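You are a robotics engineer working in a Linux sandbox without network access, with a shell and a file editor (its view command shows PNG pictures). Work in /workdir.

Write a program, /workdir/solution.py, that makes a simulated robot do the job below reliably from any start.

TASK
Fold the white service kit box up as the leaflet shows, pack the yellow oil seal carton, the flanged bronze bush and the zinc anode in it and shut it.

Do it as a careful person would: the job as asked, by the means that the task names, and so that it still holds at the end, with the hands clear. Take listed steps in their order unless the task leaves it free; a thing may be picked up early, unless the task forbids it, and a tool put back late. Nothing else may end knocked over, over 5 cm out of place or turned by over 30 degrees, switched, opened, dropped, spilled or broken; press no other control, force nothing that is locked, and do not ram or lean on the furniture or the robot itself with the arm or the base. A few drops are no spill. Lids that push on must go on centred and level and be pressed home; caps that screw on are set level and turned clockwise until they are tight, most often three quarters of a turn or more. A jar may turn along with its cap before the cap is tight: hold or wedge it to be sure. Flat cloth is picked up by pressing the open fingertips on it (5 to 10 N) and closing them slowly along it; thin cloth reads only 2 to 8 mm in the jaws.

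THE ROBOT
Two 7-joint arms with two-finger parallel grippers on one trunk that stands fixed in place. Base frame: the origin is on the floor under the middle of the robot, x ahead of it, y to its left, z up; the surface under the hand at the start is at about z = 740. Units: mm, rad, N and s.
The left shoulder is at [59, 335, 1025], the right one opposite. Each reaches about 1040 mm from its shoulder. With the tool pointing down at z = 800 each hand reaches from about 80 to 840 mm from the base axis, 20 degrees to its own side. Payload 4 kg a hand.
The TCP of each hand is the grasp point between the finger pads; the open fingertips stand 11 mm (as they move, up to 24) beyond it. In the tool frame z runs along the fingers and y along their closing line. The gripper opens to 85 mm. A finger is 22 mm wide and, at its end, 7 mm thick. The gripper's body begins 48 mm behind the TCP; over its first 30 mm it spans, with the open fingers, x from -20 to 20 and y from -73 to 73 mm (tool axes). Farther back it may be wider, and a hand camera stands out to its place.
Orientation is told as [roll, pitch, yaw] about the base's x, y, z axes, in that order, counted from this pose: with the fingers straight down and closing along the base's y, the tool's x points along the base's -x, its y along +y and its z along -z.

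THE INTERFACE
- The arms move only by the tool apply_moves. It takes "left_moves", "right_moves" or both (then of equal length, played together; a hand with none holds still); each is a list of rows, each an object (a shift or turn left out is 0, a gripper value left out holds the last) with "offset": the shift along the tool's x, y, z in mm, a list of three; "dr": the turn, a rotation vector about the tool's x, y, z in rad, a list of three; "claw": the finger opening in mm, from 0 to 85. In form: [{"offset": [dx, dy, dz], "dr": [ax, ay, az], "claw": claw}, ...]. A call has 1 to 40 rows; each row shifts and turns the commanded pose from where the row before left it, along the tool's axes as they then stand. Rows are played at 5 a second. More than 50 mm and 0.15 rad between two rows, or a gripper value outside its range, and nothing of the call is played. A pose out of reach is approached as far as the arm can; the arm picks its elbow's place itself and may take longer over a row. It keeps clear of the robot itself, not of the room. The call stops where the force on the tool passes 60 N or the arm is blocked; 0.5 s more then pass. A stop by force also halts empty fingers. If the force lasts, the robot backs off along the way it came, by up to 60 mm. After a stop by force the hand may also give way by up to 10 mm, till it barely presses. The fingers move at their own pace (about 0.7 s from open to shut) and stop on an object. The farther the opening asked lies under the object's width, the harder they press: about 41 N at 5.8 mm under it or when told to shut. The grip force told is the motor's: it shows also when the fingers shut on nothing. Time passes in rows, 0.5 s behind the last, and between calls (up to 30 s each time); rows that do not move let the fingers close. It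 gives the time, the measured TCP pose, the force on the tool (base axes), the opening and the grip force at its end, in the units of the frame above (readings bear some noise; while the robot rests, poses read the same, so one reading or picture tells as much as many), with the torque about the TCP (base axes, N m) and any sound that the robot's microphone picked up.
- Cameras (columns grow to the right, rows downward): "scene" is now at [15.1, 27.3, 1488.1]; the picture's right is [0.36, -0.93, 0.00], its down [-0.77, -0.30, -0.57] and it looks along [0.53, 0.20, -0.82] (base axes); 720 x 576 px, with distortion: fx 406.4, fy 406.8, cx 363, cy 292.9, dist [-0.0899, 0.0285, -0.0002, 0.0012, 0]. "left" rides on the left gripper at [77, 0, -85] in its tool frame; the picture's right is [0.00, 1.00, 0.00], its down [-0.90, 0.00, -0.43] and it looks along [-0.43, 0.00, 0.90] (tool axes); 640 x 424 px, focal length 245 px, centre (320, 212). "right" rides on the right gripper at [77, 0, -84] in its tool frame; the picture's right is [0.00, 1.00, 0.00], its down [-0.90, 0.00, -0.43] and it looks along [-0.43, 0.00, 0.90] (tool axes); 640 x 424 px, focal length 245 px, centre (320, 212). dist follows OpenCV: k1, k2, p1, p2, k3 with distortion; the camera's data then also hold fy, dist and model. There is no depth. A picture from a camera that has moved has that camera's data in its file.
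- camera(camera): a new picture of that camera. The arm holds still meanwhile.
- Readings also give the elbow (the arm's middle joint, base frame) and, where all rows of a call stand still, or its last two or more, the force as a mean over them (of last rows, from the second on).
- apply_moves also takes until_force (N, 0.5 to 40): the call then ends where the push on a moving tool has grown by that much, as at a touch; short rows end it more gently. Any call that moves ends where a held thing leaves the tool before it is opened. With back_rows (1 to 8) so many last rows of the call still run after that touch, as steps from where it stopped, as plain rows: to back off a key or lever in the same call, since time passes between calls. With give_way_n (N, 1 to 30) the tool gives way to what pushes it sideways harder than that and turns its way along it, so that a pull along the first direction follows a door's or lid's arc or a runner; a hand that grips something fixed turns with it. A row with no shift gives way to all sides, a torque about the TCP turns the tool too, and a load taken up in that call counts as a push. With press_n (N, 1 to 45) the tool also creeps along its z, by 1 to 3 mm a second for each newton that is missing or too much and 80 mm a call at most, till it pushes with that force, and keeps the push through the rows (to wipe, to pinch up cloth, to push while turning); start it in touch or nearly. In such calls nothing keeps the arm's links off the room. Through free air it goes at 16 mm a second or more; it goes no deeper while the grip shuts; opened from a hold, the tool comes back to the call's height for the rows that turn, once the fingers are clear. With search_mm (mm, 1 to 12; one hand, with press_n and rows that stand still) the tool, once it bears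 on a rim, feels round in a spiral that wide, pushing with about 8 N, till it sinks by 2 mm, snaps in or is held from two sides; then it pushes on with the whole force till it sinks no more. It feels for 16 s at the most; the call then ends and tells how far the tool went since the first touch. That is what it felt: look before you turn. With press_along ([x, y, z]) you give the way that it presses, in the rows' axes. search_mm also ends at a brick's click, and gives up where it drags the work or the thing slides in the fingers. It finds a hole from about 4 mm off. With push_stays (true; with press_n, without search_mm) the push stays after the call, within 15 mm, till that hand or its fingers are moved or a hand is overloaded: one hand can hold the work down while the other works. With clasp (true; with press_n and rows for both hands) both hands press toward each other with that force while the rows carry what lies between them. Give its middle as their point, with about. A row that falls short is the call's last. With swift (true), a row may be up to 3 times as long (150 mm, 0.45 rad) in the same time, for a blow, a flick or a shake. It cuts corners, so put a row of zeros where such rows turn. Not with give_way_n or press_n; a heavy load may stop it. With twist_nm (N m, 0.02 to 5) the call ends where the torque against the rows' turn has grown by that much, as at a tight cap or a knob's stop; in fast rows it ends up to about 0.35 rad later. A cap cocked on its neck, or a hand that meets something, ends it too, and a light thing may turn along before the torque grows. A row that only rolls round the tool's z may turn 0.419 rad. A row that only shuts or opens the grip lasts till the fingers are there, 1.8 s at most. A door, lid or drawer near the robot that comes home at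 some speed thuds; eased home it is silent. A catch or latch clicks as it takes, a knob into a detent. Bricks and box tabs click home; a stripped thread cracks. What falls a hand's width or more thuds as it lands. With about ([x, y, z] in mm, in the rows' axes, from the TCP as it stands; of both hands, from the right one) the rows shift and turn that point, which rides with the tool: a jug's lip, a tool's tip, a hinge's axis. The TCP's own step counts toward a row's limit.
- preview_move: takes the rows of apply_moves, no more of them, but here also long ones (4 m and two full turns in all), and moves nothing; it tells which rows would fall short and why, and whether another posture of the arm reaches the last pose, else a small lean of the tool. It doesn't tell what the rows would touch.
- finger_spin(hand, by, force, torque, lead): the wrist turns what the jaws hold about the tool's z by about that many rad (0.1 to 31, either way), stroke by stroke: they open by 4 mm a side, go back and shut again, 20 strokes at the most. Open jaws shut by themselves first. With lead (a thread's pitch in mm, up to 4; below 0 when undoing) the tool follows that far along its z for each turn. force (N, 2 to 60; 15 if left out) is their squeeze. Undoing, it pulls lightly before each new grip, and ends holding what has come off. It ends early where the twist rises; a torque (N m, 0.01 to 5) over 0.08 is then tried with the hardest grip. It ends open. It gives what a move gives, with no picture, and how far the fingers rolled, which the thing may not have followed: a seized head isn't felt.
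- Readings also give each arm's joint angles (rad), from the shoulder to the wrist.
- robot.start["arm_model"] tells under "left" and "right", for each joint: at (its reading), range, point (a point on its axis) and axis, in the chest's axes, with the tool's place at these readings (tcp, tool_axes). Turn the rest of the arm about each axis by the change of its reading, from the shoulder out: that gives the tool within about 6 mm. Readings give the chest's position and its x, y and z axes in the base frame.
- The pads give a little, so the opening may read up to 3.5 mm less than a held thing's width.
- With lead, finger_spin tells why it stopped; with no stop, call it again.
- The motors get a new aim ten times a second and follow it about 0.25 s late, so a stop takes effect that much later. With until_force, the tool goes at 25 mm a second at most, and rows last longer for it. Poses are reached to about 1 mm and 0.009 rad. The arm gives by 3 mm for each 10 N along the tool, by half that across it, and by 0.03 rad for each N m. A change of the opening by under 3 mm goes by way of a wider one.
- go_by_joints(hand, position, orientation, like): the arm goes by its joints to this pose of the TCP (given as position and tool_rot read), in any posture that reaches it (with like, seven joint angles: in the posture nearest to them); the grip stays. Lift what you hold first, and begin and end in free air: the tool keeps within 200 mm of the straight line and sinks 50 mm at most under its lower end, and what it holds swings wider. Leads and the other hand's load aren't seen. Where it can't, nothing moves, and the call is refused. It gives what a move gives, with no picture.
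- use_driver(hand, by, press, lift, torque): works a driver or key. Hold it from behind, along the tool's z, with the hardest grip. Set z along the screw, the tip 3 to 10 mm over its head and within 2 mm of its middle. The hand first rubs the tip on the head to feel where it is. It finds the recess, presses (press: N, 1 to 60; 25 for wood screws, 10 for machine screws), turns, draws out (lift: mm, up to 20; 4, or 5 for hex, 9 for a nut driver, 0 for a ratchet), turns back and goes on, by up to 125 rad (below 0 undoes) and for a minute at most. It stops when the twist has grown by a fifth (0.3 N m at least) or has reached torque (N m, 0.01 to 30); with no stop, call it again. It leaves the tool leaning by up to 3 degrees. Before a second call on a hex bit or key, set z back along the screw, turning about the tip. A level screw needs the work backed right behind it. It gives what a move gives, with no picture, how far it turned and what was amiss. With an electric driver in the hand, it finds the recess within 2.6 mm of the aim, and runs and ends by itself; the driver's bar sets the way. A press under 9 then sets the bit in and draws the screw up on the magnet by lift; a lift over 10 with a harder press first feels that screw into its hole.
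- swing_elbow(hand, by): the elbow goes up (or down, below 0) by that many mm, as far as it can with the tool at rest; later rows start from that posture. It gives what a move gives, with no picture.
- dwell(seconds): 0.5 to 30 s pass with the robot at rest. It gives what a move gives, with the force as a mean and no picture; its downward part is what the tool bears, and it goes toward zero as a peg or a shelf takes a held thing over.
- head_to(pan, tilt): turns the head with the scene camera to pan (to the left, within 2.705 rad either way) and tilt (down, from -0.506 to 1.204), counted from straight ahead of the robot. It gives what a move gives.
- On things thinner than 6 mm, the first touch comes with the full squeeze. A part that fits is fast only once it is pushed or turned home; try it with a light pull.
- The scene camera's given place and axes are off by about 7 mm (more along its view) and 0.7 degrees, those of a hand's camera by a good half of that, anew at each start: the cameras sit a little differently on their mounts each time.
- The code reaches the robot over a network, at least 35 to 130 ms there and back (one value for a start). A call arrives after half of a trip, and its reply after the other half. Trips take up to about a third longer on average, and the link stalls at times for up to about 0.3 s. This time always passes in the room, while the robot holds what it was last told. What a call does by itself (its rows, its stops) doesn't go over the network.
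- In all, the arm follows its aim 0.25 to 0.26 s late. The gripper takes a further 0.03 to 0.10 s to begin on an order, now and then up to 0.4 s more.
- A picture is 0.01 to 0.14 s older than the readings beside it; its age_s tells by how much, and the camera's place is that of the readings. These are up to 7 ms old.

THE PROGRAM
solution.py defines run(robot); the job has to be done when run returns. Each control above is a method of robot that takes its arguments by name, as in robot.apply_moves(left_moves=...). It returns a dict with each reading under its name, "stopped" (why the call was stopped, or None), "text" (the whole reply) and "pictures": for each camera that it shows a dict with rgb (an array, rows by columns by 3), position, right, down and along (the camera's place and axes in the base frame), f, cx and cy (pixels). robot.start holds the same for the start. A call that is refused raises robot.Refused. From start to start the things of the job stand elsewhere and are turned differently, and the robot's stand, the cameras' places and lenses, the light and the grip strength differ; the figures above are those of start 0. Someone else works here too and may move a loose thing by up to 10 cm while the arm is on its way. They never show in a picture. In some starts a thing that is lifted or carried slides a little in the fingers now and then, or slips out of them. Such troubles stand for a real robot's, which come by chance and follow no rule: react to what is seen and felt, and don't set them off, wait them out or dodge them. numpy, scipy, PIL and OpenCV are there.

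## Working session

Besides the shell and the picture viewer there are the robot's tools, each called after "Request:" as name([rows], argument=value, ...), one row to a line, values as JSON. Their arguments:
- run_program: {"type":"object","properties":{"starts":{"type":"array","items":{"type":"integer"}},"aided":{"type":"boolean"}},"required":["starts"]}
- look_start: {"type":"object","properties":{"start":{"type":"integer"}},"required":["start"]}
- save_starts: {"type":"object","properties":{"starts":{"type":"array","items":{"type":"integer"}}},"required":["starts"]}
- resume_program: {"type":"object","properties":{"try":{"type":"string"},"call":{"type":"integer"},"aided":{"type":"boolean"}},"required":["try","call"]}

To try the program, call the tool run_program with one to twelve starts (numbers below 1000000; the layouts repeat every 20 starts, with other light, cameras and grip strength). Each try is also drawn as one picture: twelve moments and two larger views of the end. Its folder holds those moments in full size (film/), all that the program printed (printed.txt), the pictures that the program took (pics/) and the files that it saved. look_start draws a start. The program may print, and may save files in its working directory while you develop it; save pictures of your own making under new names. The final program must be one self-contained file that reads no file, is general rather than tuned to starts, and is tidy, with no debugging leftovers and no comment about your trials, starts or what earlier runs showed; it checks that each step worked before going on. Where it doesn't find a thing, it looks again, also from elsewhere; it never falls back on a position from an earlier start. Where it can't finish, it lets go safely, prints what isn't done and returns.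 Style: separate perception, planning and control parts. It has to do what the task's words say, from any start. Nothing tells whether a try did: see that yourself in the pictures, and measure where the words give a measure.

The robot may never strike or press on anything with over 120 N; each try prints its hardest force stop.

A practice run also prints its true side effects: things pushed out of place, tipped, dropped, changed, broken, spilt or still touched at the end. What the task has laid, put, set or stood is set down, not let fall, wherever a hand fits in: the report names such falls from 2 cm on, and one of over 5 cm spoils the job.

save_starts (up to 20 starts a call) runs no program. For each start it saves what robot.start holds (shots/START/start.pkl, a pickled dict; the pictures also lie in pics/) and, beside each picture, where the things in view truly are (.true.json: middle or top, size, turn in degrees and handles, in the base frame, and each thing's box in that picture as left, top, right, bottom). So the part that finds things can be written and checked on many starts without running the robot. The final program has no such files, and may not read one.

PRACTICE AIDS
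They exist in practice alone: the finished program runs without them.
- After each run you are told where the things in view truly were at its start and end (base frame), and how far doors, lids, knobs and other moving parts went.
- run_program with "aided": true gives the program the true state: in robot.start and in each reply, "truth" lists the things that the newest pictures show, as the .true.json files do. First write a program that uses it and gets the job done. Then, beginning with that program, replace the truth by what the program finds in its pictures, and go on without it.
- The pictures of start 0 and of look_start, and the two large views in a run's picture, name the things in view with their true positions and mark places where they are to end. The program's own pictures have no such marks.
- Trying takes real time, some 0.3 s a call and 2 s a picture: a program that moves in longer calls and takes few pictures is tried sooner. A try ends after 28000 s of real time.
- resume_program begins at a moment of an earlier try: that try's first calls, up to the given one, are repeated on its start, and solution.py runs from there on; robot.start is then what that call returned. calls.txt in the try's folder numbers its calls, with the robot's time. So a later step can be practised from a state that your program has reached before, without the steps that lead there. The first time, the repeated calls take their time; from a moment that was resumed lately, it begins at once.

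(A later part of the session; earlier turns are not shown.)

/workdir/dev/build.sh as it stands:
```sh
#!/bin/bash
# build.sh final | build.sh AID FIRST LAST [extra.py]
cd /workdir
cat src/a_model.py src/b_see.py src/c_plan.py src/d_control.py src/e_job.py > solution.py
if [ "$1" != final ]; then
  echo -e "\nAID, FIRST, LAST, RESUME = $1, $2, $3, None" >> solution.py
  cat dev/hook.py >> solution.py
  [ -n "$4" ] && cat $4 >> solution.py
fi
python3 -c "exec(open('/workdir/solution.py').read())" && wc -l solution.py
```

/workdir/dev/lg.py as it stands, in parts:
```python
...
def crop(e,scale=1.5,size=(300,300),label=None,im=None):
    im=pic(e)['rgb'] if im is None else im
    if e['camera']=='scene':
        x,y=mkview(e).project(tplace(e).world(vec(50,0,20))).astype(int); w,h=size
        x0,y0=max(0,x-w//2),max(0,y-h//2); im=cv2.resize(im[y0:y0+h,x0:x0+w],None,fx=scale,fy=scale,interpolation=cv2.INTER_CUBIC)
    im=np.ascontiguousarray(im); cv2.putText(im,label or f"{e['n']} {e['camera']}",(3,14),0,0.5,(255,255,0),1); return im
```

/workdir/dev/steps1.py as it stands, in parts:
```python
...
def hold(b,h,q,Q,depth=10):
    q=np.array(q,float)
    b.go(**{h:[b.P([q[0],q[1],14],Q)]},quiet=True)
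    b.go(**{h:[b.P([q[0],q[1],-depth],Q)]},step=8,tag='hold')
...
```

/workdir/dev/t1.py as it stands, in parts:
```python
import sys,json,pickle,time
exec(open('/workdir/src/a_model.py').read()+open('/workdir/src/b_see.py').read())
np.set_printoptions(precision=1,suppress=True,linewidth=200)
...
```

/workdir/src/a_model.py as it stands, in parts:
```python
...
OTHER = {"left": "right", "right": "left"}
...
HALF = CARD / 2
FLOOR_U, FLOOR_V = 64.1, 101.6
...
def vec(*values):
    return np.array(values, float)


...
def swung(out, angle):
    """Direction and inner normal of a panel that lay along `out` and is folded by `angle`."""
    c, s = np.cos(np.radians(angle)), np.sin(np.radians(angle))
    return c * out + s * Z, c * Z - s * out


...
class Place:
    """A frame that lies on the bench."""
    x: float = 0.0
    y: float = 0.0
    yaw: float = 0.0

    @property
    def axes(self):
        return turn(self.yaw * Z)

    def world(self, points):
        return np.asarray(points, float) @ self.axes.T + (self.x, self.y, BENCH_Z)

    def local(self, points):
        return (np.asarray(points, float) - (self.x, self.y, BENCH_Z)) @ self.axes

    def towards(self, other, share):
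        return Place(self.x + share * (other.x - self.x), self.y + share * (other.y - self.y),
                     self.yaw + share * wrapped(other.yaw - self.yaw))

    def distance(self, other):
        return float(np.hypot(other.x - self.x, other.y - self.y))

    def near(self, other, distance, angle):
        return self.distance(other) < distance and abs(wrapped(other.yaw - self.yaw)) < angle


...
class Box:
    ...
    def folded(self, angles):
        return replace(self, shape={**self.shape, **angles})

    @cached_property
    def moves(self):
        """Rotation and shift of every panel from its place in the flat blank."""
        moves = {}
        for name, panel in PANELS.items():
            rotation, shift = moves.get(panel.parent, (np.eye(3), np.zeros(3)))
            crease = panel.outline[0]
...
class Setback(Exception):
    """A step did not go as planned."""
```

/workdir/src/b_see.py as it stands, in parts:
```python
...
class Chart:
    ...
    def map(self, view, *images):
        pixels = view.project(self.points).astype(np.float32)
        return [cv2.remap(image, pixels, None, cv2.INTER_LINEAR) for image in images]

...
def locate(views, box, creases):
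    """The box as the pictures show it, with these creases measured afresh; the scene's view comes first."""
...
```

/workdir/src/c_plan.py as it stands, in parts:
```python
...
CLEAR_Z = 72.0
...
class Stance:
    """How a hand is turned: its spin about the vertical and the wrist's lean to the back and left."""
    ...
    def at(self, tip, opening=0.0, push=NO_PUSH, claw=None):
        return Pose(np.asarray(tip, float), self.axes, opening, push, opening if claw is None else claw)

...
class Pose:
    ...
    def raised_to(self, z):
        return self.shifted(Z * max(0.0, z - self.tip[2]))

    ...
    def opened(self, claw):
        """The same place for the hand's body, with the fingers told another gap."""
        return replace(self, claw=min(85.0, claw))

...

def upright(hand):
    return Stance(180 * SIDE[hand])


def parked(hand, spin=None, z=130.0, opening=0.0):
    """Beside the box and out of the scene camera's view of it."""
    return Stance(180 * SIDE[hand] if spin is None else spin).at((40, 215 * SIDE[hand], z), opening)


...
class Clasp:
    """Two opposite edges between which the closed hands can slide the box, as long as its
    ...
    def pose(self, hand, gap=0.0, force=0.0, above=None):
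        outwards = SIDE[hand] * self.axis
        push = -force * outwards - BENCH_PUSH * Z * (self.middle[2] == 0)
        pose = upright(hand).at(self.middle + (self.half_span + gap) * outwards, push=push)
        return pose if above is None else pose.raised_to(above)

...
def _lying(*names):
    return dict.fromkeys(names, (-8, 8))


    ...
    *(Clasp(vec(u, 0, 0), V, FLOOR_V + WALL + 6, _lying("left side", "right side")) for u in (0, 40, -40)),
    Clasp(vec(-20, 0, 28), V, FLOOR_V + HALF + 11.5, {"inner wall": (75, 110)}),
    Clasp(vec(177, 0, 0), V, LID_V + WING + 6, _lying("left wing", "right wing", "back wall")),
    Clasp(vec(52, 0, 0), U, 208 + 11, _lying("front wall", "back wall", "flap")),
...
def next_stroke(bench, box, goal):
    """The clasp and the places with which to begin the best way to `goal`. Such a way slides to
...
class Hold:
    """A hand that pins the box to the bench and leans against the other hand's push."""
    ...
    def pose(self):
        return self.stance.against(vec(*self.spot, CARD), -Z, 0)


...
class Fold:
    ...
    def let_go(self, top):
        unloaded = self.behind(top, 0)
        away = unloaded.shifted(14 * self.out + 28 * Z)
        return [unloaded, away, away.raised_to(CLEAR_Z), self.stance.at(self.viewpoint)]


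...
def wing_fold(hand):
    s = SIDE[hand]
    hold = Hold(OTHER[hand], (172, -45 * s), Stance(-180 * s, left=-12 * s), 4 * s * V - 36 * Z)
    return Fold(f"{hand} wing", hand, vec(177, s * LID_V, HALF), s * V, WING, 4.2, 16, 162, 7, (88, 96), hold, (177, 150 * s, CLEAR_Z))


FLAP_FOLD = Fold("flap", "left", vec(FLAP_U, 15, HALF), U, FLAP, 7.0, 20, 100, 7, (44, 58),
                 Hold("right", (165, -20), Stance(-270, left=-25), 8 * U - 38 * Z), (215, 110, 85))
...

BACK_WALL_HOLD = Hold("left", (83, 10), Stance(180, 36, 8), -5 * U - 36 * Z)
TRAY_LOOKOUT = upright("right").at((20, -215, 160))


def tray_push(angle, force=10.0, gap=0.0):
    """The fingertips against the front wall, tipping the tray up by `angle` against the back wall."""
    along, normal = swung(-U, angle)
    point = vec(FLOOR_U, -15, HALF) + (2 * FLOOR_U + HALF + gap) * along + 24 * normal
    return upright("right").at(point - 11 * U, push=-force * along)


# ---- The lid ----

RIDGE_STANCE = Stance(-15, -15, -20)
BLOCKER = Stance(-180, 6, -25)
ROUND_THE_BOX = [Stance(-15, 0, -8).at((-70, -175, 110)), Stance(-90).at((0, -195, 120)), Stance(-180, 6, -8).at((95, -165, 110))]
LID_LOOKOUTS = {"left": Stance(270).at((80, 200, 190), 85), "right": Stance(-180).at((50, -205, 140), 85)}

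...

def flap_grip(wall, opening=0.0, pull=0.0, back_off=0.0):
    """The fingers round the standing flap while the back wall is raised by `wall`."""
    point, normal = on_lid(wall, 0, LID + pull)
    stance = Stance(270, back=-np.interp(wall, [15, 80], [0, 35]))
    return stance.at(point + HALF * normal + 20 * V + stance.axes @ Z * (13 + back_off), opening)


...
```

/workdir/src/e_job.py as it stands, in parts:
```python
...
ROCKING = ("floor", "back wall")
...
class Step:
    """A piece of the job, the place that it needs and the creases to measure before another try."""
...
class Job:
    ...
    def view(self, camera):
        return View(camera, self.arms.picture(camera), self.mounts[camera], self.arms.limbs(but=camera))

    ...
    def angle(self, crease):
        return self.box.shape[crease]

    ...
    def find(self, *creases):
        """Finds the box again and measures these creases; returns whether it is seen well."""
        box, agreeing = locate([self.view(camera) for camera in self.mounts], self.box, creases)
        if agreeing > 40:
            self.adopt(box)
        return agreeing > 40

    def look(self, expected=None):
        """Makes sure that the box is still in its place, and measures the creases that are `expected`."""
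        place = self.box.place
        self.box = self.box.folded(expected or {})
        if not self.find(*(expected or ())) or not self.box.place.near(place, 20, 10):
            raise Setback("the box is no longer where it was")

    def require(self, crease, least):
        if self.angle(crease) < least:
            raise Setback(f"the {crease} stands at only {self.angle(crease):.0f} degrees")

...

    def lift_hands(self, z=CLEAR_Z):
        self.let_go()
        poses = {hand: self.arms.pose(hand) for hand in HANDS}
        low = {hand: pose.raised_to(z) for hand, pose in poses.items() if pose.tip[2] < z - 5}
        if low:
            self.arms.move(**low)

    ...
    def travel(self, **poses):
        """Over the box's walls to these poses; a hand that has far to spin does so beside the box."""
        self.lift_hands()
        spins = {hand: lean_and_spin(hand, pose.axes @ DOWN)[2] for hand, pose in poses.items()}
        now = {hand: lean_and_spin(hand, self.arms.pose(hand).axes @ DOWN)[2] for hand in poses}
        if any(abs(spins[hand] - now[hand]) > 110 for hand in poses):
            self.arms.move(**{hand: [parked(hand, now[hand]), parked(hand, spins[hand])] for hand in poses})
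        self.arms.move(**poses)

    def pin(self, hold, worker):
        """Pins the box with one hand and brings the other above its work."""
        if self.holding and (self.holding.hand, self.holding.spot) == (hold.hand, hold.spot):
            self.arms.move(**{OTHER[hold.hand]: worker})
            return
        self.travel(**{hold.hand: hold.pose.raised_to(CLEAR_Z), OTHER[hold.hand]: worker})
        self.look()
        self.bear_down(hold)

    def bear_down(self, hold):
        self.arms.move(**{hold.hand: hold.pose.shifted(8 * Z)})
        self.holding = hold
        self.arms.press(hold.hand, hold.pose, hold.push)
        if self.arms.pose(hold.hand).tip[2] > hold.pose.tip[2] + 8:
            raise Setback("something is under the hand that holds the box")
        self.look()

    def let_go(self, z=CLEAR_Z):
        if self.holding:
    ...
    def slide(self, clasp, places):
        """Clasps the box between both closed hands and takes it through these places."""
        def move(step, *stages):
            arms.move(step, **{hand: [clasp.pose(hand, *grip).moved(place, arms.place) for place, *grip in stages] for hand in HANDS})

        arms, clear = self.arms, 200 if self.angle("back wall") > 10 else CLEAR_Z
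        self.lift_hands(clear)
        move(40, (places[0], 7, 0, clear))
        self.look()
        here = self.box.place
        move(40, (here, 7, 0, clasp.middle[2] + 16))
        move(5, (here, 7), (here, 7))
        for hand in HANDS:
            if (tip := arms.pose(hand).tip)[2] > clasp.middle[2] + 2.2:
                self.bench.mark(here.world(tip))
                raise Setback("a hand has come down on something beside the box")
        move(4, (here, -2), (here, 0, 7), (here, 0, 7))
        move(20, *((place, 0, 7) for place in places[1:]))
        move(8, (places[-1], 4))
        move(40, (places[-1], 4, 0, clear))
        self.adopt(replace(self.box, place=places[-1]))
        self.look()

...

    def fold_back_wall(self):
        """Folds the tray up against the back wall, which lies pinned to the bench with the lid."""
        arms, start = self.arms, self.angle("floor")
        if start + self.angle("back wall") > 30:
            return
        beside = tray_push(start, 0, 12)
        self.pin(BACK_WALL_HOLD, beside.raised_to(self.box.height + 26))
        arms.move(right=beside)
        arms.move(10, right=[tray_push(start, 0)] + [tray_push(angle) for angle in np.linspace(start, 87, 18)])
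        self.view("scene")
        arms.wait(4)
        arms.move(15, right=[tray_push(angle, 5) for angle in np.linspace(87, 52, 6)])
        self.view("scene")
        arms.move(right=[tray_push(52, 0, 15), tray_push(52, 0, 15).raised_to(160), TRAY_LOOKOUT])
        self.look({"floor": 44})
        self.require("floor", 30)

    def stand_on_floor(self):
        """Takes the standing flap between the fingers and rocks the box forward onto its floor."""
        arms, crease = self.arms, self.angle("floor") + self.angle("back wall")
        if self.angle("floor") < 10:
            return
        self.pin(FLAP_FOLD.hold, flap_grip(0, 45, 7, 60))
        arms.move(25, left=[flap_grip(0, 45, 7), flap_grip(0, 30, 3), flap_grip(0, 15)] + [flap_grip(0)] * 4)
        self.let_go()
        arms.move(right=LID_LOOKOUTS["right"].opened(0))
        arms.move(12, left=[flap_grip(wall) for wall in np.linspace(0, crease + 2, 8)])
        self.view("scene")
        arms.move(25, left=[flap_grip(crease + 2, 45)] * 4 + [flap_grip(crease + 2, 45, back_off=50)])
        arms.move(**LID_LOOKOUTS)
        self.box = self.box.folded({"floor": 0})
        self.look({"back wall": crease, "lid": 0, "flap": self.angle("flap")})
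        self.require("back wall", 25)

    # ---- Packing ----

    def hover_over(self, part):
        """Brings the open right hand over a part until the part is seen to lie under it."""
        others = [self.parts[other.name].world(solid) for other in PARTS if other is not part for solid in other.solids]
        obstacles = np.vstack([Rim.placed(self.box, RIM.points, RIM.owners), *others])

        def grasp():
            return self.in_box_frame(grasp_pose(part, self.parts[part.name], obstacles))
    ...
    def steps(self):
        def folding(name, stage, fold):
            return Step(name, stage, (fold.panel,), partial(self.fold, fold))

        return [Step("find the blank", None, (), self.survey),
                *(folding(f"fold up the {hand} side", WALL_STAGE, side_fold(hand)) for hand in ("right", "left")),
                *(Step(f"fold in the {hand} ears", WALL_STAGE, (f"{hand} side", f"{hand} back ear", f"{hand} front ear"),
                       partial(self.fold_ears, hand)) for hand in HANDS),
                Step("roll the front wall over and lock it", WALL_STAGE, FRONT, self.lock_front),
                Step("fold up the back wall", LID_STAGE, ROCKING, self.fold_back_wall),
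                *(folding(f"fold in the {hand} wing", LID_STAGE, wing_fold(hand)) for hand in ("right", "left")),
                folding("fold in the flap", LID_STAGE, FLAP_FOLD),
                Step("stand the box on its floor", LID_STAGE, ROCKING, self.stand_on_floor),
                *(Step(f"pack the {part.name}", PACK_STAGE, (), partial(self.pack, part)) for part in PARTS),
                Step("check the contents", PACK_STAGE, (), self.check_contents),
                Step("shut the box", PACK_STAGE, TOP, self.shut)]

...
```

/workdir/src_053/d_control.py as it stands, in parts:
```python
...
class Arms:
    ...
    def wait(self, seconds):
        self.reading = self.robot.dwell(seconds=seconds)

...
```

View /workdir/pics/o.png

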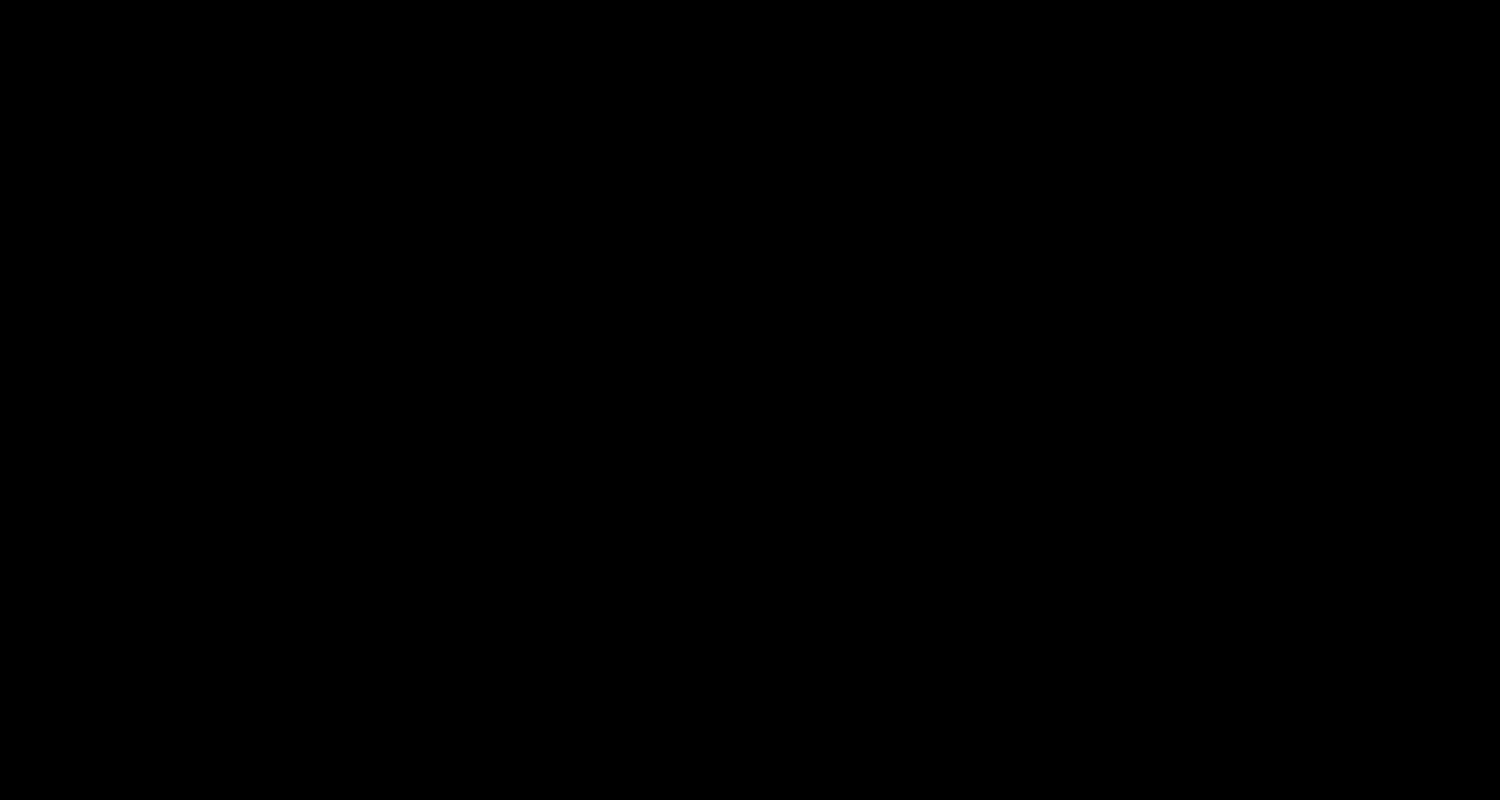

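```bash
cd /workdir; python3 - <<'EOF'
from PIL import Image
fs = [f'/workdir/runs/063_start14/pics/{n}_scene.png' for n in (232,237,242,275,328,340)]
W = Image.new('RGB', (1350, 720))
for i,f in enumerate(fs):
    W.paste(Image.open(f).crop((160,110,610,470)), (450*(i%3), 360*(i//3)))
W.save('/workdir/pics/o.png')
EOF
```

```text
(no output)
```

View /workdir/pics/o.png

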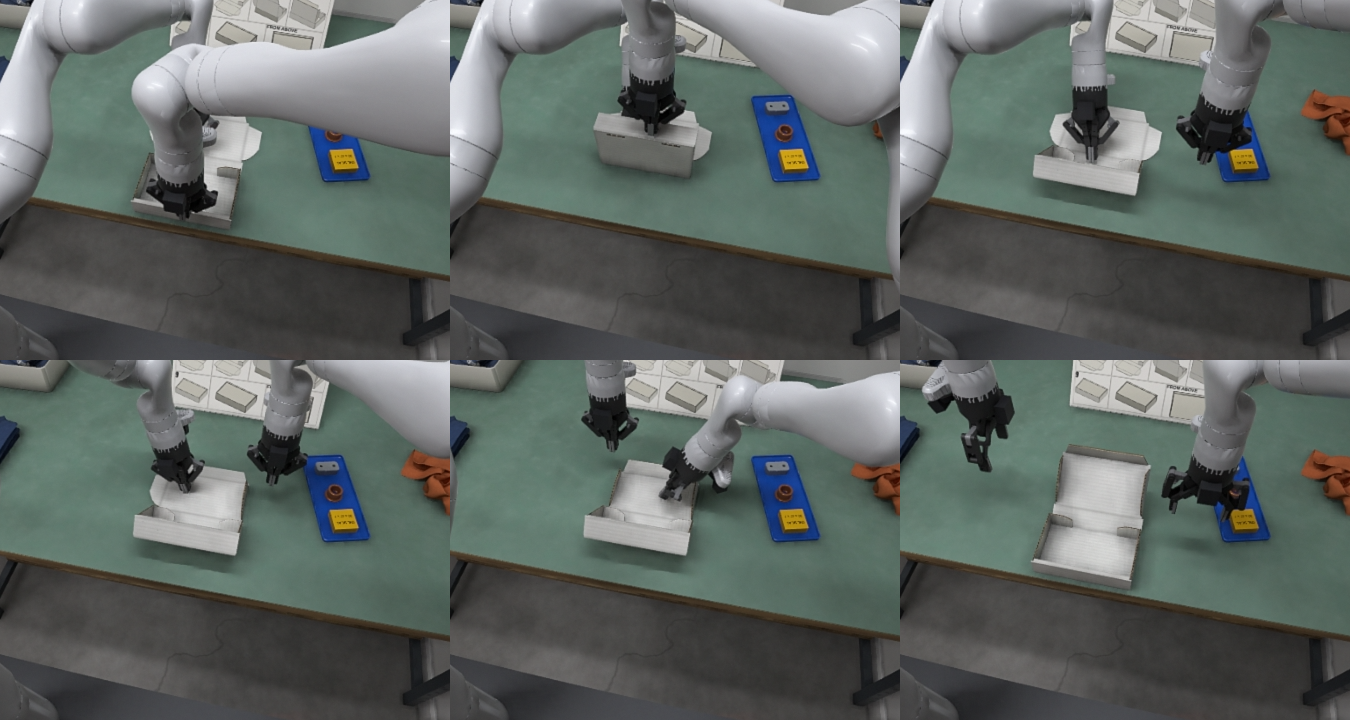

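```bash
cd /workdir; python3 - <<'EOF'
def sub(path, old, new):
    s = open(path).read()
    assert s.count(old) == 1, (path, old, s.count(old))
    open(path, 'w').write(s.replace(old, new))

a = 'src/a_model.py'
sub(a, '''        return replace(self, shape={**self.shape, **angles})

    @cached_property
    def moves''', '''        return replace(self, shape={**self.shape, **angles})

    def rocked(self):
        """The same box lying on its back wall instead of its floor, or the other way round."""
        return self.folded({"floor": self.shape["back wall"], "back wall": self.shape["floor"]})

    @cached_property
    def moves''')
sub(a, '''
    @property
    def height(self):
        return max(solid[:, 2].max() for solid in self.solids)
''', '')

c = 'src/c_plan.py'
sub(c, '''def upright(hand):''', '''def clear_height(box):
    """How high the fingertips have to be to pass over the box."""
    return max(CLEAR_Z, np.vstack(box.solids)[:, 2].max() + 26)


def upright(hand):''')
sub(c, '''    Clasp(vec(-20, 0, 28), V, FLOOR_V + HALF + 11.5, {"inner wall": (75, 110)}),
''', '''    Clasp(vec(-20, 0, 28), V, FLOOR_V + HALF + 11.5, {"inner wall": (75, 110), **_lying("floor")}),
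    Clasp(vec(78, 0, 26), V, FLOOR_V + HALF + 11.5, {"floor": (32, 52)}),
''')
sub(c, '''BACK_WALL_HOLD = Hold("left", (83, 10), Stance(180, 36, 8), -5 * U - 36 * Z)
TRAY_LOOKOUT = upright("right").at((20, -215, 160))


def tray_push(angle, force=10.0, gap=0.0):
    """The fingertips against the front wall, tipping the tray up by `angle` against the back wall."""
    along, normal = swung(-U, angle)
    point = vec(FLOOR_U, -15, HALF) + (2 * FLOOR_U + HALF + gap) * along + 24 * normal
    return upright("right").at(point - 11 * U, push=-force * along)
''', '''BACK_WALL_HOLD = Hold("left", (83, 10), Stance(180, 36, 8), -5 * U - 36 * Z)


def tray_push(angle, force=0.0, gap=0.0):
    """The fingertips against the front wall while the floor stands at `angle` to the bench."""
    along, normal = swung(-U, angle)
    point = vec(FLOOR_U, -15, HALF) + (2 * FLOOR_U + HALF + gap) * along + 24 * normal
    return upright("right").at(point - 11 * U, push=-force * along)


def tray_paths(start):
    """The way that folds the floor up square to the back wall, the way that eases it back and the way off it."""
    fold = [tray_push(start)] + [tray_push(angle, 10) for angle in np.linspace(start, 90, 18)]
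    ease = [tray_push(angle, 5) for angle in np.linspace(90, 54, 6)]
    off = tray_push(54, gap=15)
    return fold, ease, [off, off.raised_to(160), parked("right", z=160)]
''')
sub(c, '''def flap_grip(wall, opening=0.0, pull=0.0, back_off=0.0):
    """The fingers round the standing flap while the back wall is raised by `wall`."""''', '''def flap_grip(wall, opening=0.0, pull=0.0, back_off=0.0):
    """The fingers round the standing flap while the back wall stands at `wall` to the bench."""''')

e = 'src/e_job.py'
sub(e, '''        box, agreeing = locate([self.view(camera) for camera in self.mounts], self.box, creases)
''', '''        views = [self.view(camera) for camera in self.mounts]
        guesses = [self.box, self.box.rocked()] if set(ROCKING) <= set(creases) else [self.box]
        box, agreeing = max((locate(views, guess, creases) for guess in guesses), key=lambda found: found[1])
''')
sub(e, '''    def lift_hands(self, z=CLEAR_Z):''', '''    def lift_hands(self, z):''')
sub(e, '''        """Over the box's walls to these poses; a hand that has far to spin does so beside the box."""
        self.lift_hands()
''', '''        """Over the box to above these poses; a hand that has far to spin does so beside the box."""
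        clear = clear_height(self.box)
        self.lift_hands(clear)
''')
sub(e, '''            self.arms.move(**{hand: [parked(hand, now[hand]), parked(hand, spins[hand])] for hand in poses})
        self.arms.move(**poses)
''', '''            self.arms.move(**{hand: [parked(hand, spin[hand]).raised_to(clear) for spin in (now, spins)] for hand in poses})
        self.arms.move(**{hand: pose.raised_to(clear) for hand, pose in poses.items()})
''')
sub(e, '''self.travel(**{hold.hand: hold.pose.raised_to(CLEAR_Z), OTHER[hold.hand]: worker})''', '''self.travel(**{hold.hand: hold.pose, OTHER[hold.hand]: worker})''')
sub(e, '''            raise Setback("something is under the hand that holds the box")
''', '''            raise Setback("something is under the hand that holds the box")
        if hold.spot[0] > FLOOR_U and self.angle("back wall") > self.angle("floor"):
            self.box = self.box.rocked()
''')
sub(e, '''        arms, clear = self.arms, 200 if self.angle("back wall") > 10 else CLEAR_Z
''', '''        arms, clear = self.arms, clear_height(self.box)
''')
s = open(e).read()
i, j = s.index('    def fold_back_wall(self):'), s.index('    # ---- Packing ----')
s = s[:i] + '''    def fold_back_wall(self):
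        """Folds the tray up against the back wall, which lies pinned to the bench with the lid.
        The box then stays on its back, so that the wings and the flap can be folded on the bench."""
        arms = self.arms
        if sum(map(self.angle, ROCKING)) >= 35:
            return
        self.pin(BACK_WALL_HOLD, tray_push(0, gap=12))
        fold, ease, away = tray_paths(self.angle("floor"))
        arms.move(right=tray_push(self.angle("floor"), gap=12))
        arms.move(10, right=fold)
        arms.wait(4)
        arms.move(15, right=ease)
        arms.move(right=away)
        self.look({"floor": 44})
        self.require("floor", 35)

    def stand_on_floor(self):
        """Takes the standing flap between the fingers and rocks the box forward onto its floor."""
        arms, top = self.arms, self.angle("floor") + 2
        if self.angle("floor") < 8:
            return
        self.pin(FLAP_FOLD.hold, flap_grip(0, 45, 7, 60))
        arms.move(25, left=[flap_grip(0, 45, 7), flap_grip(0, 30, 3), flap_grip(0, 15)] + [flap_grip(0)] * 4)
        self.let_go()
        arms.move(right=LID_LOOKOUTS["right"].opened(0))
        arms.move(12, left=[flap_grip(wall) for wall in np.linspace(0, top, 8)])
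        arms.move(25, left=[flap_grip(top, 45)] * 4 + [flap_grip(top, 45, back_off=50)])
        self.box = self.box.rocked()
        arms.move(**LID_LOOKOUTS)
        self.look({name: self.angle(name) for name in ROCKING})
        self.require("back wall", 25)

''' + s[j:]
s = s.replace('''        def folding(name, stage, fold):
            return Step(name, stage, (fold.panel,), partial(self.fold, fold))
''', '''        def folding(name, stage, fold, *creases):
            return Step(name, stage, (*creases, fold.panel), partial(self.fold, fold))
''').replace('LID_STAGE, wing_fold(hand))', 'LID_STAGE, wing_fold(hand), *ROCKING)').replace('LID_STAGE, FLAP_FOLD)', 'LID_STAGE, FLAP_FOLD, *ROCKING)')
open(e, 'w').write(s)
EOF
grep -n "lift_hands\|self.travel\|self.pin(" src/e_job.py; cat dev/sum.sh dev/tr.sh
```

```text
100:    def lift_hands(self, z):
109:        self.lift_hands(220)
116:        self.lift_hands(clear)
128:        self.travel(**{hold.hand: hold.pose, OTHER[hold.hand]: worker})
194:        self.lift_hands(clear)
244:        self.pin(fold.hold, fold.outside(10, CLEAR_Z))
264:                self.pin(side_fold(hand).hold, down[0])
270:        self.pin(side_fold(hand).hold, down[0])
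282:        self.pin(FRONT_LIFT_HOLD, beside.raised_to(CLEAR_Z))
301:        self.pin(FRONT_ROLL_HOLD, entry.raised_to(100))
343:            self.pin(FRONT_ROLL_HOLD, ridge.raised_to(CLEAR_Z))
354:            self.pin(FRONT_ROLL_HOLD, front_squeeze()[0].raised_to(CLEAR_Z))
375:        self.pin(BACK_WALL_HOLD, tray_push(0, gap=12))
390:        self.pin(FLAP_FOLD.hold, flap_grip(0, 45, 7, 60))
#!/bin/bash
# sum.sh RUNPREFIX : setbacks, misreadings, touches
for r in /workdir/runs/$1*; do echo "# $(basename $r)"; grep -h "^!!\|BADPLACE\|BADANGLE\|leant\|blocked\|passed its limit\|thud\|Error\|left the tool" $r/trace.txt | grep -v "IW=[0-9]*/\(8[0-9]\|9[0-9]\|10[0-9]\) " | sed 's/; the commanded pose is now the measured one//' | cut -c1-190; done
#!/bin/bash
# tr.sh RUN from to  : trace between two step names (regex)
awk -v a="$2" -v b="$3" '/^==/{if(on&&$0~b)exit; if($0~a)on=1} on' /workdir/runs/$1*/trace.txt | sed 's/seen-true/st/' | cut -c1-230
```

```bash
cd /workdir; cat > dev/x7.py <<'EOF'
_fold = Job.fold
DONE = set()
def fold(self, f):
    if f.panel == "left wing" and 1 not in DONE:
        DONE.add(1); p = self.box.place
        self.slide(*next_stroke(self.bench, self.box, Place(p.x + 10, p.y + 40, p.yaw + 6)))
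        raise Setback("test: slid while tipped")
    if f.panel == "flap" and 2 not in DONE:
        DONE.add(2); st = upright("right")
        self.travel(right=st.at((35, -25, 60)), left=parked("left"))
        self.arms.move(8, right=st.at((35, -25, 6)))
        self.arms.move(right=st.at((35, -25, 170)))
        raise Setback("test: rocked forward")
    _fold(self, f)
Job.fold = fold
EOF
dev/build.sh False 0 99 dev/x7.py
```

```text
2023 solution.py
```

Request:
run_program(starts=[14], aided=true)

```text
start 14: the program ran to its end; ended at 868 s after 446 calls; force stops 0; side effects: none; picture: runs/064_start14/film.png
truly, at the start (base frame, mm): white service kit box middle [596.0, 137.0, 741.0], turned -25.0 degrees; yellow oil seal carton middle [607.0, -185.0, 753.0], turned 105.0 degrees; white service kit box inside top [597.0, 139.0, 743.0], turned -25.0 degrees; flanged bronze bush middle [686.0, -163.0, 755.0], turned 105.0 degrees; zinc anode middle [763.0, -142.0, 753.0], turned 105.0 degrees; white service kit box left side middle [485.0, 190.0, 741.0], turned to 0.0 degrees (shut 90.0, open 0.0); white service kit box left back ear middle [521.0, 267.0, 741.0], turned to 0.0 degrees (shut 90.0, open 0.0); white service kit box left front ear middle [447.0, 110.0, 741.0], turned to -0.0 degrees (shut 90.0, open 0.0); white service kit box back wall middle [633.0, 215.0, 741.0], turned to -0.0 degrees (shut 90.0, open 0.0); white service kit box front wall middle [559.0, 59.0, 741.0], turned to -0.0 degrees (shut 90.0, open 0.0); white service kit box wall top middle [549.0, 37.0, 741.0], turned to -0.0 degrees (shut 90.0, open 0.0); white service kit box left lid wing middle [566.0, 338.0, 741.0], turned to 0.0 degrees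 (shut 90.0, open 0.0); white service kit box inner wall middle [538.0, 15.0, 741.0], turned to 0.0 degrees (shut 90.0, open 0.0); blue picking tray middle [686.0, -163.0, 745.0], turned 105.0 degrees; white service kit box lid middle [667.0, 287.0, 741.0], turned to -0.0 degrees (shut 90.0, open 0.0); white service kit box right side middle [707.0, 84.0, 741.0], turned to 0.0 degrees (shut 90.0, open 0.0)
truly, at the end (base frame, mm): white service kit box inside top [454.0, 144.0, 743.0], turned -89.0 degrees; white service kit box right lid wing middle [458.0, 49.0, 767.0], turned to 97.3 degrees (shut 90.0, open 0.0); white service kit box right side middle [454.0, 43.0, 763.0], turned to 91.6 degrees (shut 90.0, open 0.0); white service kit box right back ear middle [514.0, 68.0, 762.0], turned to 89.4 degrees (shut 90.0, open 0.0); white service kit box left back ear middle [512.0, 221.0, 762.0], turned to 89.4 degrees (shut 90.0, open 0.0); white service kit box left side middle [451.0, 245.0, 763.0], turned to 91.7 degrees (shut 90.0, open 0.0); white service kit box lid middle [459.0, 144.0, 783.0], turned to 94.3 degrees (shut 90.0, open 0.0); white service kit box back wall middle [517.0, 145.0, 763.0], turned to 87.2 degrees (shut 90.0, open 0.0); blue picking tray middle [686.0, -163.0, 745.0], turned 105.0 degrees; white service kit box wall top middle [391.0, 143.0, 784.0], turned to 91.8 degrees (shut 90.0, open 0.0); white service kit box lid flap middle [400.0, 143.0, 764.0], turned to 85.2 degrees (shut 90.0, open 0.0); white service kit box inner wall middle [395.0, 143.0, 763.0], turned to 87.3 degrees (shut 90.0, open 0.0); white service kit box front wall middle [388.0, 143.0, 763.0], turned to 89.3 degrees (shut 90.0, open 0.0)
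truly, parts that move: white service kit box left side turns from 90 (shut) to 0 (open) degrees: 0 at the start, 0 to 155.9 on the way, 91.7 at the end; white service kit box left back ear turns from 90 (shut) to 0 (open) degrees: 0 at the start, -62.9 to 160.9 on the way, 89.4 at the end; white service kit box left front ear turns from 90 (shut) to 0 (open) degrees: -0 at the start, -62.9 to 158.3 on the way, 89.6 at the end; white service kit box back wall turns from 90 (shut) to 0 (open) degrees: -0 at the start, -0 to 90.6 on the way, 87.2 at the end; white service kit box front wall turns from 90 (shut) to 0 (open) degrees: -0 at the start, -0 to 90.6 on the way, 89.3 at the end; white service kit box wall top turns from 90 (shut) to 0 (open) degrees: -0 at the start, -0.6 to 98.9 on the way, 91.8 at the end; white service kit box left lid wing turns from 90 (shut) to 0 (open) degrees: 0 at the start, 0 to 166 on the way, 97.5 at the end; white service kit box inner wall turns from 90 (shut) to 0 (open) degrees: 0 at the start, -0.3 to 109 on the way, 87.3 at the end
Try 1 to fold in the left wing: test: slid while tipped.
Try 1 to fold in the flap: test: rocked forward.
Try 1 to pack the zinc anode: the zinc anode is not between the fingers.
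The box is folded, packed and shut.
446 calls BW=87 lid=94 flap=85
```

```bash
cd /workdir; dev/tr.sh 064 "fold up the back wall" "pack" | grep -v "lift_edge\|wedge\|let_go\| fold:" | cut -c1-170; dev/sum.sh 064
```

```text
== fold up the back wall
200 395s travel:1459 |l [86 10 70] e[2 0 -2] P[0 0 1] w0 |r [-88 -14 70] e[0 1 -2] P[0 0 0] w0 
   st 254 [-1.   1.4 -0.8]   
204 398s bear_down:1471 |l [83 11 17] e[0 1 0] P[0 0 0] w0 
205 400s bear_down:1473 |l [82 10 9] e[4 -2 19] P[2 -2 -30] w0 
206 401s bear_down:1473 |l [82 10 8] e[8 -2 24] P[-6 1 -35] w0 
   st 234 [ 0.1  1.2 -0.7]   
210 404s fold_back_wall:1715 |r [-87 -13 25] e[1 2 -1] P[0 1 0] w0 
211 412s fold_back_wall:1716 |r [73 -17 132] e[-3 0 8] P[6 -1 -9] w0 BW=86 FW=91 floor=86
212 417s fold_back_wall:1717 |l [82 10 8] e[8 -2 24] P[-10 2 -33] w0 |r [73 -17 132] e[-3 0 8] P[5 -1 -9] w0 
213 419s fold_back_wall:1718 |r [-3 -17 121] e[0 -1 4] P[2 0 -4] w0 BW=52 floor=52
214 422s fold_back_wall:1719 |r [38 -217 160] e[-2 -2 0] P[1 1 0] w0 BW=42 floor=42
   st 340 [ 0.   0.9 -0.5]  floor=41/42 
== fold in the right wing
220 428s lift_hands:1443 |l [83 6 147] e[0 -2 1] P[1 1 1] w0 
221 431s travel:1459 |l [172 48 145] e[0 3 -1] P[0 0 -1] w0 |r [177 -151 148] e[0 -3 3] P[0 -1 0] w0 
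   st 529 [ 1.2  1.7 -0.5]   
225 434s bear_down:1471 |l [171 43 10] e[-1 -2 -2] P[0 0 0] w0 
226 436s bear_down:1473 |l [170 45 2] e[6 -2 22] P[-1 0 -28] w0 
227 437s bear_down:1473 |l [170 45 2] e[8 1 27] P[2 -3 -38] w0 
   st 461 [ 0.5  1.1 -0.5]   
   st 437 [ 0.5  1.4 -0.5]  RW=43/42 
   st 461 [ 0.4  1.4 -0.5]  RW=97/98 
== fold in the left wing
247 475s lift_hands:1443 |l [168 48 144] e[-2 3 -2] P[1 1 0] w0 |r [179 -148 145] e[1 2 0] P[0 0 2] w0 
248 477s slide:1533 |l [76 119 147] e[-2 -2 1] P[1 0 0] w0 |r [78 -122 144] e[-1 -1 -2] P[0 -1 -1] w0 
   st 446 [ 0.1  1.9 -0.5]   
252 480s slide:1536 |l [76 117 43] e[-2 -4 1] P[0 1 1] w0 |r [75 -121 41] e[-3 1 -1] P[0 0 0] w0 
253 482s slide:1537 |l [81 125 26] e[3 3 0] P[0 0 0] w0 |r [77 -121 27] e[-1 0 1] P[0 0 0] w0 
254 484s slide:1542 |l [78 114 25] e[0 5 -1] P[0 -7 0] w0 |r [79 -115 27] e[2 -5 0] P[1 8 0] w0 
255 486s slide:1543 |l [77 161 26] e[1 4 -1] P[0 -8 1] w0 |r [101 -67 27] e[3 -6 0] P[-1 8 -2] w0 box(466,180,6)
256 487s slide:1544 |l [77 165 25] e[1 -1 -1] P[0 0 0] w0 |r [101 -70 27] e[1 0 1] P[1 0 -1] w0 box(465,182,5)
257 489s slide:1545 |l [76 165 144] e[1 0 -1] P[0 -1 0] w0 |r [99 -70 144] e[-1 0 -2] P[0 -1 1] w0 
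   st 464 [0.7 0.1 0.5]   
!! Try 1 to fold in the left wing: test: slid while tipped.
261 493s withdraw:1504 |l [81 115 221] e[3 -2 1] P[0 -1 0] w0 |r [76 -117 220] e[0 3 0] P[0 -1 0] w0 
262 496s withdraw:1506 |l [-57 305 287] e[-137 189 66] P[1 0 0] w0 |r [77 -118 220] e[0 0 0] P[-1 0 0] w0 
263 499s withdraw:1506 |l [-57 305 287] e[0 0 0] P[-1 -1 0] w0 |r [-133 -482 286] e[-209 -363 66] P[1 -1 -1] w0 
264 503s withdraw:1507 |l [122 175 202] e[0 -1 2] P[1 -1 0] w85 |r [-120 -261 199] e[1 1 -1] P[0 1 1] w85 
   st 595 [0.5 0.4 0.5]  floor=41/42 BW=-0/0 LW=0/0 
   st 595 [0.6 0.4 0.5]  floor=41/42 BW=-0/0 LW=0/0 
268 520s slide:1533 |l [78 122 143] e[0 0 -2] P[1 1 0] w0 |r [79 -124 146] e[1 -2 0] P[1 -1 0] w0 
   st 476 [0.7 0.2 0.5]   
272 523s slide:1536 |l [79 121 43] e[1 0 1] P[0 0 0] w0 |r [79 -122 40] e[1 -1 -2] P[0 0 0] w0 
273 525s slide:1537 |l [77 122 26] e[-1 0 0] P[-1 0 -1] w0 |r [78 -122 25] e[0 -1 -1] P[1 0 1] w0 
274 527s slide:1542 |l [78 116 25] e[0 6 -1] P[0 -8 0] w0 |r [79 -114 27] e[2 -5 0] P[0 7 0] w0 
275 529s slide:1543 |l [74 67 25] e[1 6 -1] P[0 -7 -3] w0 |r [51 -161 27] e[0 -4 0] P[1 6 1] w0 box(454,143,-1)
276 530s slide:1544 |l [73 69 25] e[-1 0 -1] P[0 0 0] w0 |r [52 -167 28] e[1 0 2] P[0 -1 -1] w0 box(454,141,0)
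277 532s slide:1545 |l [72 67 143] e[-2 -2 -2] P[0 0 0] w0 |r [52 -166 144] e[1 1 -1] P[0 0 0] w0 
   st 448 [-0.3  1.6 -0.3]   
== fold in the left wing
281 536s travel:1459 |l [175 146 146] e[-2 -2 1] P[0 1 1] w0 |r [168 -45 147] e[-4 0 1] P[-1 0 1] w0 
   st 611 [ 0.5  1.8 -0.3]   
285 539s bear_down:1471 |r [173 -43 11] e[1 2 -1] P[0 1 0] w0 
286 541s bear_down:1473 |r [174 -44 2] e[9 6 28] P[2 -1 -31] w0 
287 542s bear_down:1473 |r [174 -44 2] e[12 3 30] P[1 4 -33] w0 
   st 459 [-0.2  1.9 -0.4]   
   st 436 [-0.1  1.6 -0.5]  LW=40/40 
   st 457 [-0.2  1.7 -0.4]  LW=98/98 
== fold in the flap
307 583s lift_hands:1443 |l [179 151 146] e[1 2 1] P[0 0 0] w0 |r [175 -45 147] e[1 1 2] P[1 0 0] w0 
308 585s travel:1459 |l [40 212 143] e[0 -3 -2] P[1 0 1] w0 |r [34 -25 144] e[-1 0 -1] P[0 0 0] w0 
!! Try 1 to fold in the flap: test: rocked forward.
311 594s withdraw:1504 |l [41 214 221] e[1 2 1] P[0 0 0] w0 |r [37 -24 218] e[0 3 -2] P[0 0 1] w0 
312 596s withdraw:1506 |l [-77 337 287] e[-117 124 66] P[0 0 -1] w0 |r [37 -24 218] e[0 2 -1] P[0 1 0] w0 
313 600s withdraw:1506 |l [-76 337 287] e[1 0 0] P[0 0 0] w0 |r [-71 -454 287] e[-108 -428 68] P[0 0 0] w0 
314 603s withdraw:1507 |l [114 228 198] e[0 0 -2] P[0 0 0] w85 |r [-83 -234 202] e[-1 0 2] P[0 -1 0] w85 
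   st 689 [ 0.3  2.  -0.4]  floor=-0/0 BW=41/42 flap=3/0 
   st 696 [ 0.3  1.9 -0.3]  floor=-1/0 BW=41/42 flap=-0/0 
== fold in the flap
318 618s travel:1459 |l [281 15 160] e[0 0 2] P[0 0 0] w0 |r [165 -18 157] e[0 2 -1] P[0 0 0] w0 
   st 447 [ 0.5  1.9 -0.3]   
322 622s bear_down:1471 |r [164 -21 13] e[-1 -1 -2] P[1 0 0] w0 BW=39 floor=39
323 624s bear_down:1473 |r [164 -20 7] e[7 6 31] P[3 2 -35] w0 
324 624s bear_down:1473 |r [164 -20 7] e[4 9 31] P[6 2 -36] w0 
   st 366 [ 3.2  2.  -0.4]   
   st 360 [ 1.9  1.6 -0.4]  flap=45/42 
   st 363 [ 1.5  1.7 -0.3]  flap=61/58 
== stand the box on its floor
342 666s pin:1464 |l [231 20 75] e[-1 0 0] P[-1 0 -1] w46 
343 669s stand_on_floor:1729 |l [224 18 15] e[-1 -2 1] P[1 0 -4] w3 flap=89
346 674s stand_on_floor:1731 |r [51 -205 127] e[1 0 0] P[0 0 1] w0 
347 679s stand_on_floor:1732 |l [178 20 124] e[0 0 0] P[0 1 0] w3 BW=43 floor=0 flap=62 box(454,143,0)
348 680s stand_on_floor:1733 |l [167 21 174] e[3 1 2] P[0 0 0] w45 flap=58
349 682s stand_on_floor:1735 |l [79 200 191] e[-1 0 1] P[0 -1 1] w85 |r [51 -205 140] e[1 0 0] P[-1 -1 0] w85 
   st 488 [ 0.4  1.5 -0.2]  floor=-1/0 BW=43/43 
   st 490 [ 0.4  1.5 -0.2]  floor=-1/0 BW=43/43 
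# 064_start14
   st 217 [ 0.2 -0.3 -0.4]  RS=91/90 RFE=2/-30 RBE=-29/-30 BADANGLE
   st 380 [-1.3  0.2 -0.3]  FW=29/28 WT=31/39 BADANGLE
168 338s squeeze_front:1662 |r [-47 -23 2] e[13 -4 -8] P[2 1 -4] w35 stopped in row 5 (right hand): the held thing left the tool FW=88 WT=96 IW=48
!! Try 1 to fold in the left wing: test: slid while tipped.
!! Try 1 to fold in the flap: test: rocked forward.
389 749s pack:1778 |r [182 -249 70] e[192 -198 -2] P[0 -2 -1] w0 stopped in row 7 (right hand): the held thing left the tool anode@[771 -139 753]
!! Try 1 to pack the zinc anode: the zinc anode is not between the fingers.
!! The box is folded, packed and shut.
```

```bash
cd /workdir; sed -i 's/np.linspace(start, 90, 18)\]/np.linspace(start, 87, 18)]/; s/np.linspace(90, 54, 6)\]/np.linspace(87, 54, 6)]/' src/c_plan.py; grep -n "87" src/c_plan.py; rm -rf src_064; cp -r src src_064; dev/build.sh False 0 99
```

```text
461:    fold = [tray_push(start)] + [tray_push(angle, 10) for angle in np.linspace(start, 87, 18)]
462:    ease = [tray_push(angle, 5) for angle in np.linspace(87, 54, 6)]
2008 solution.py
```

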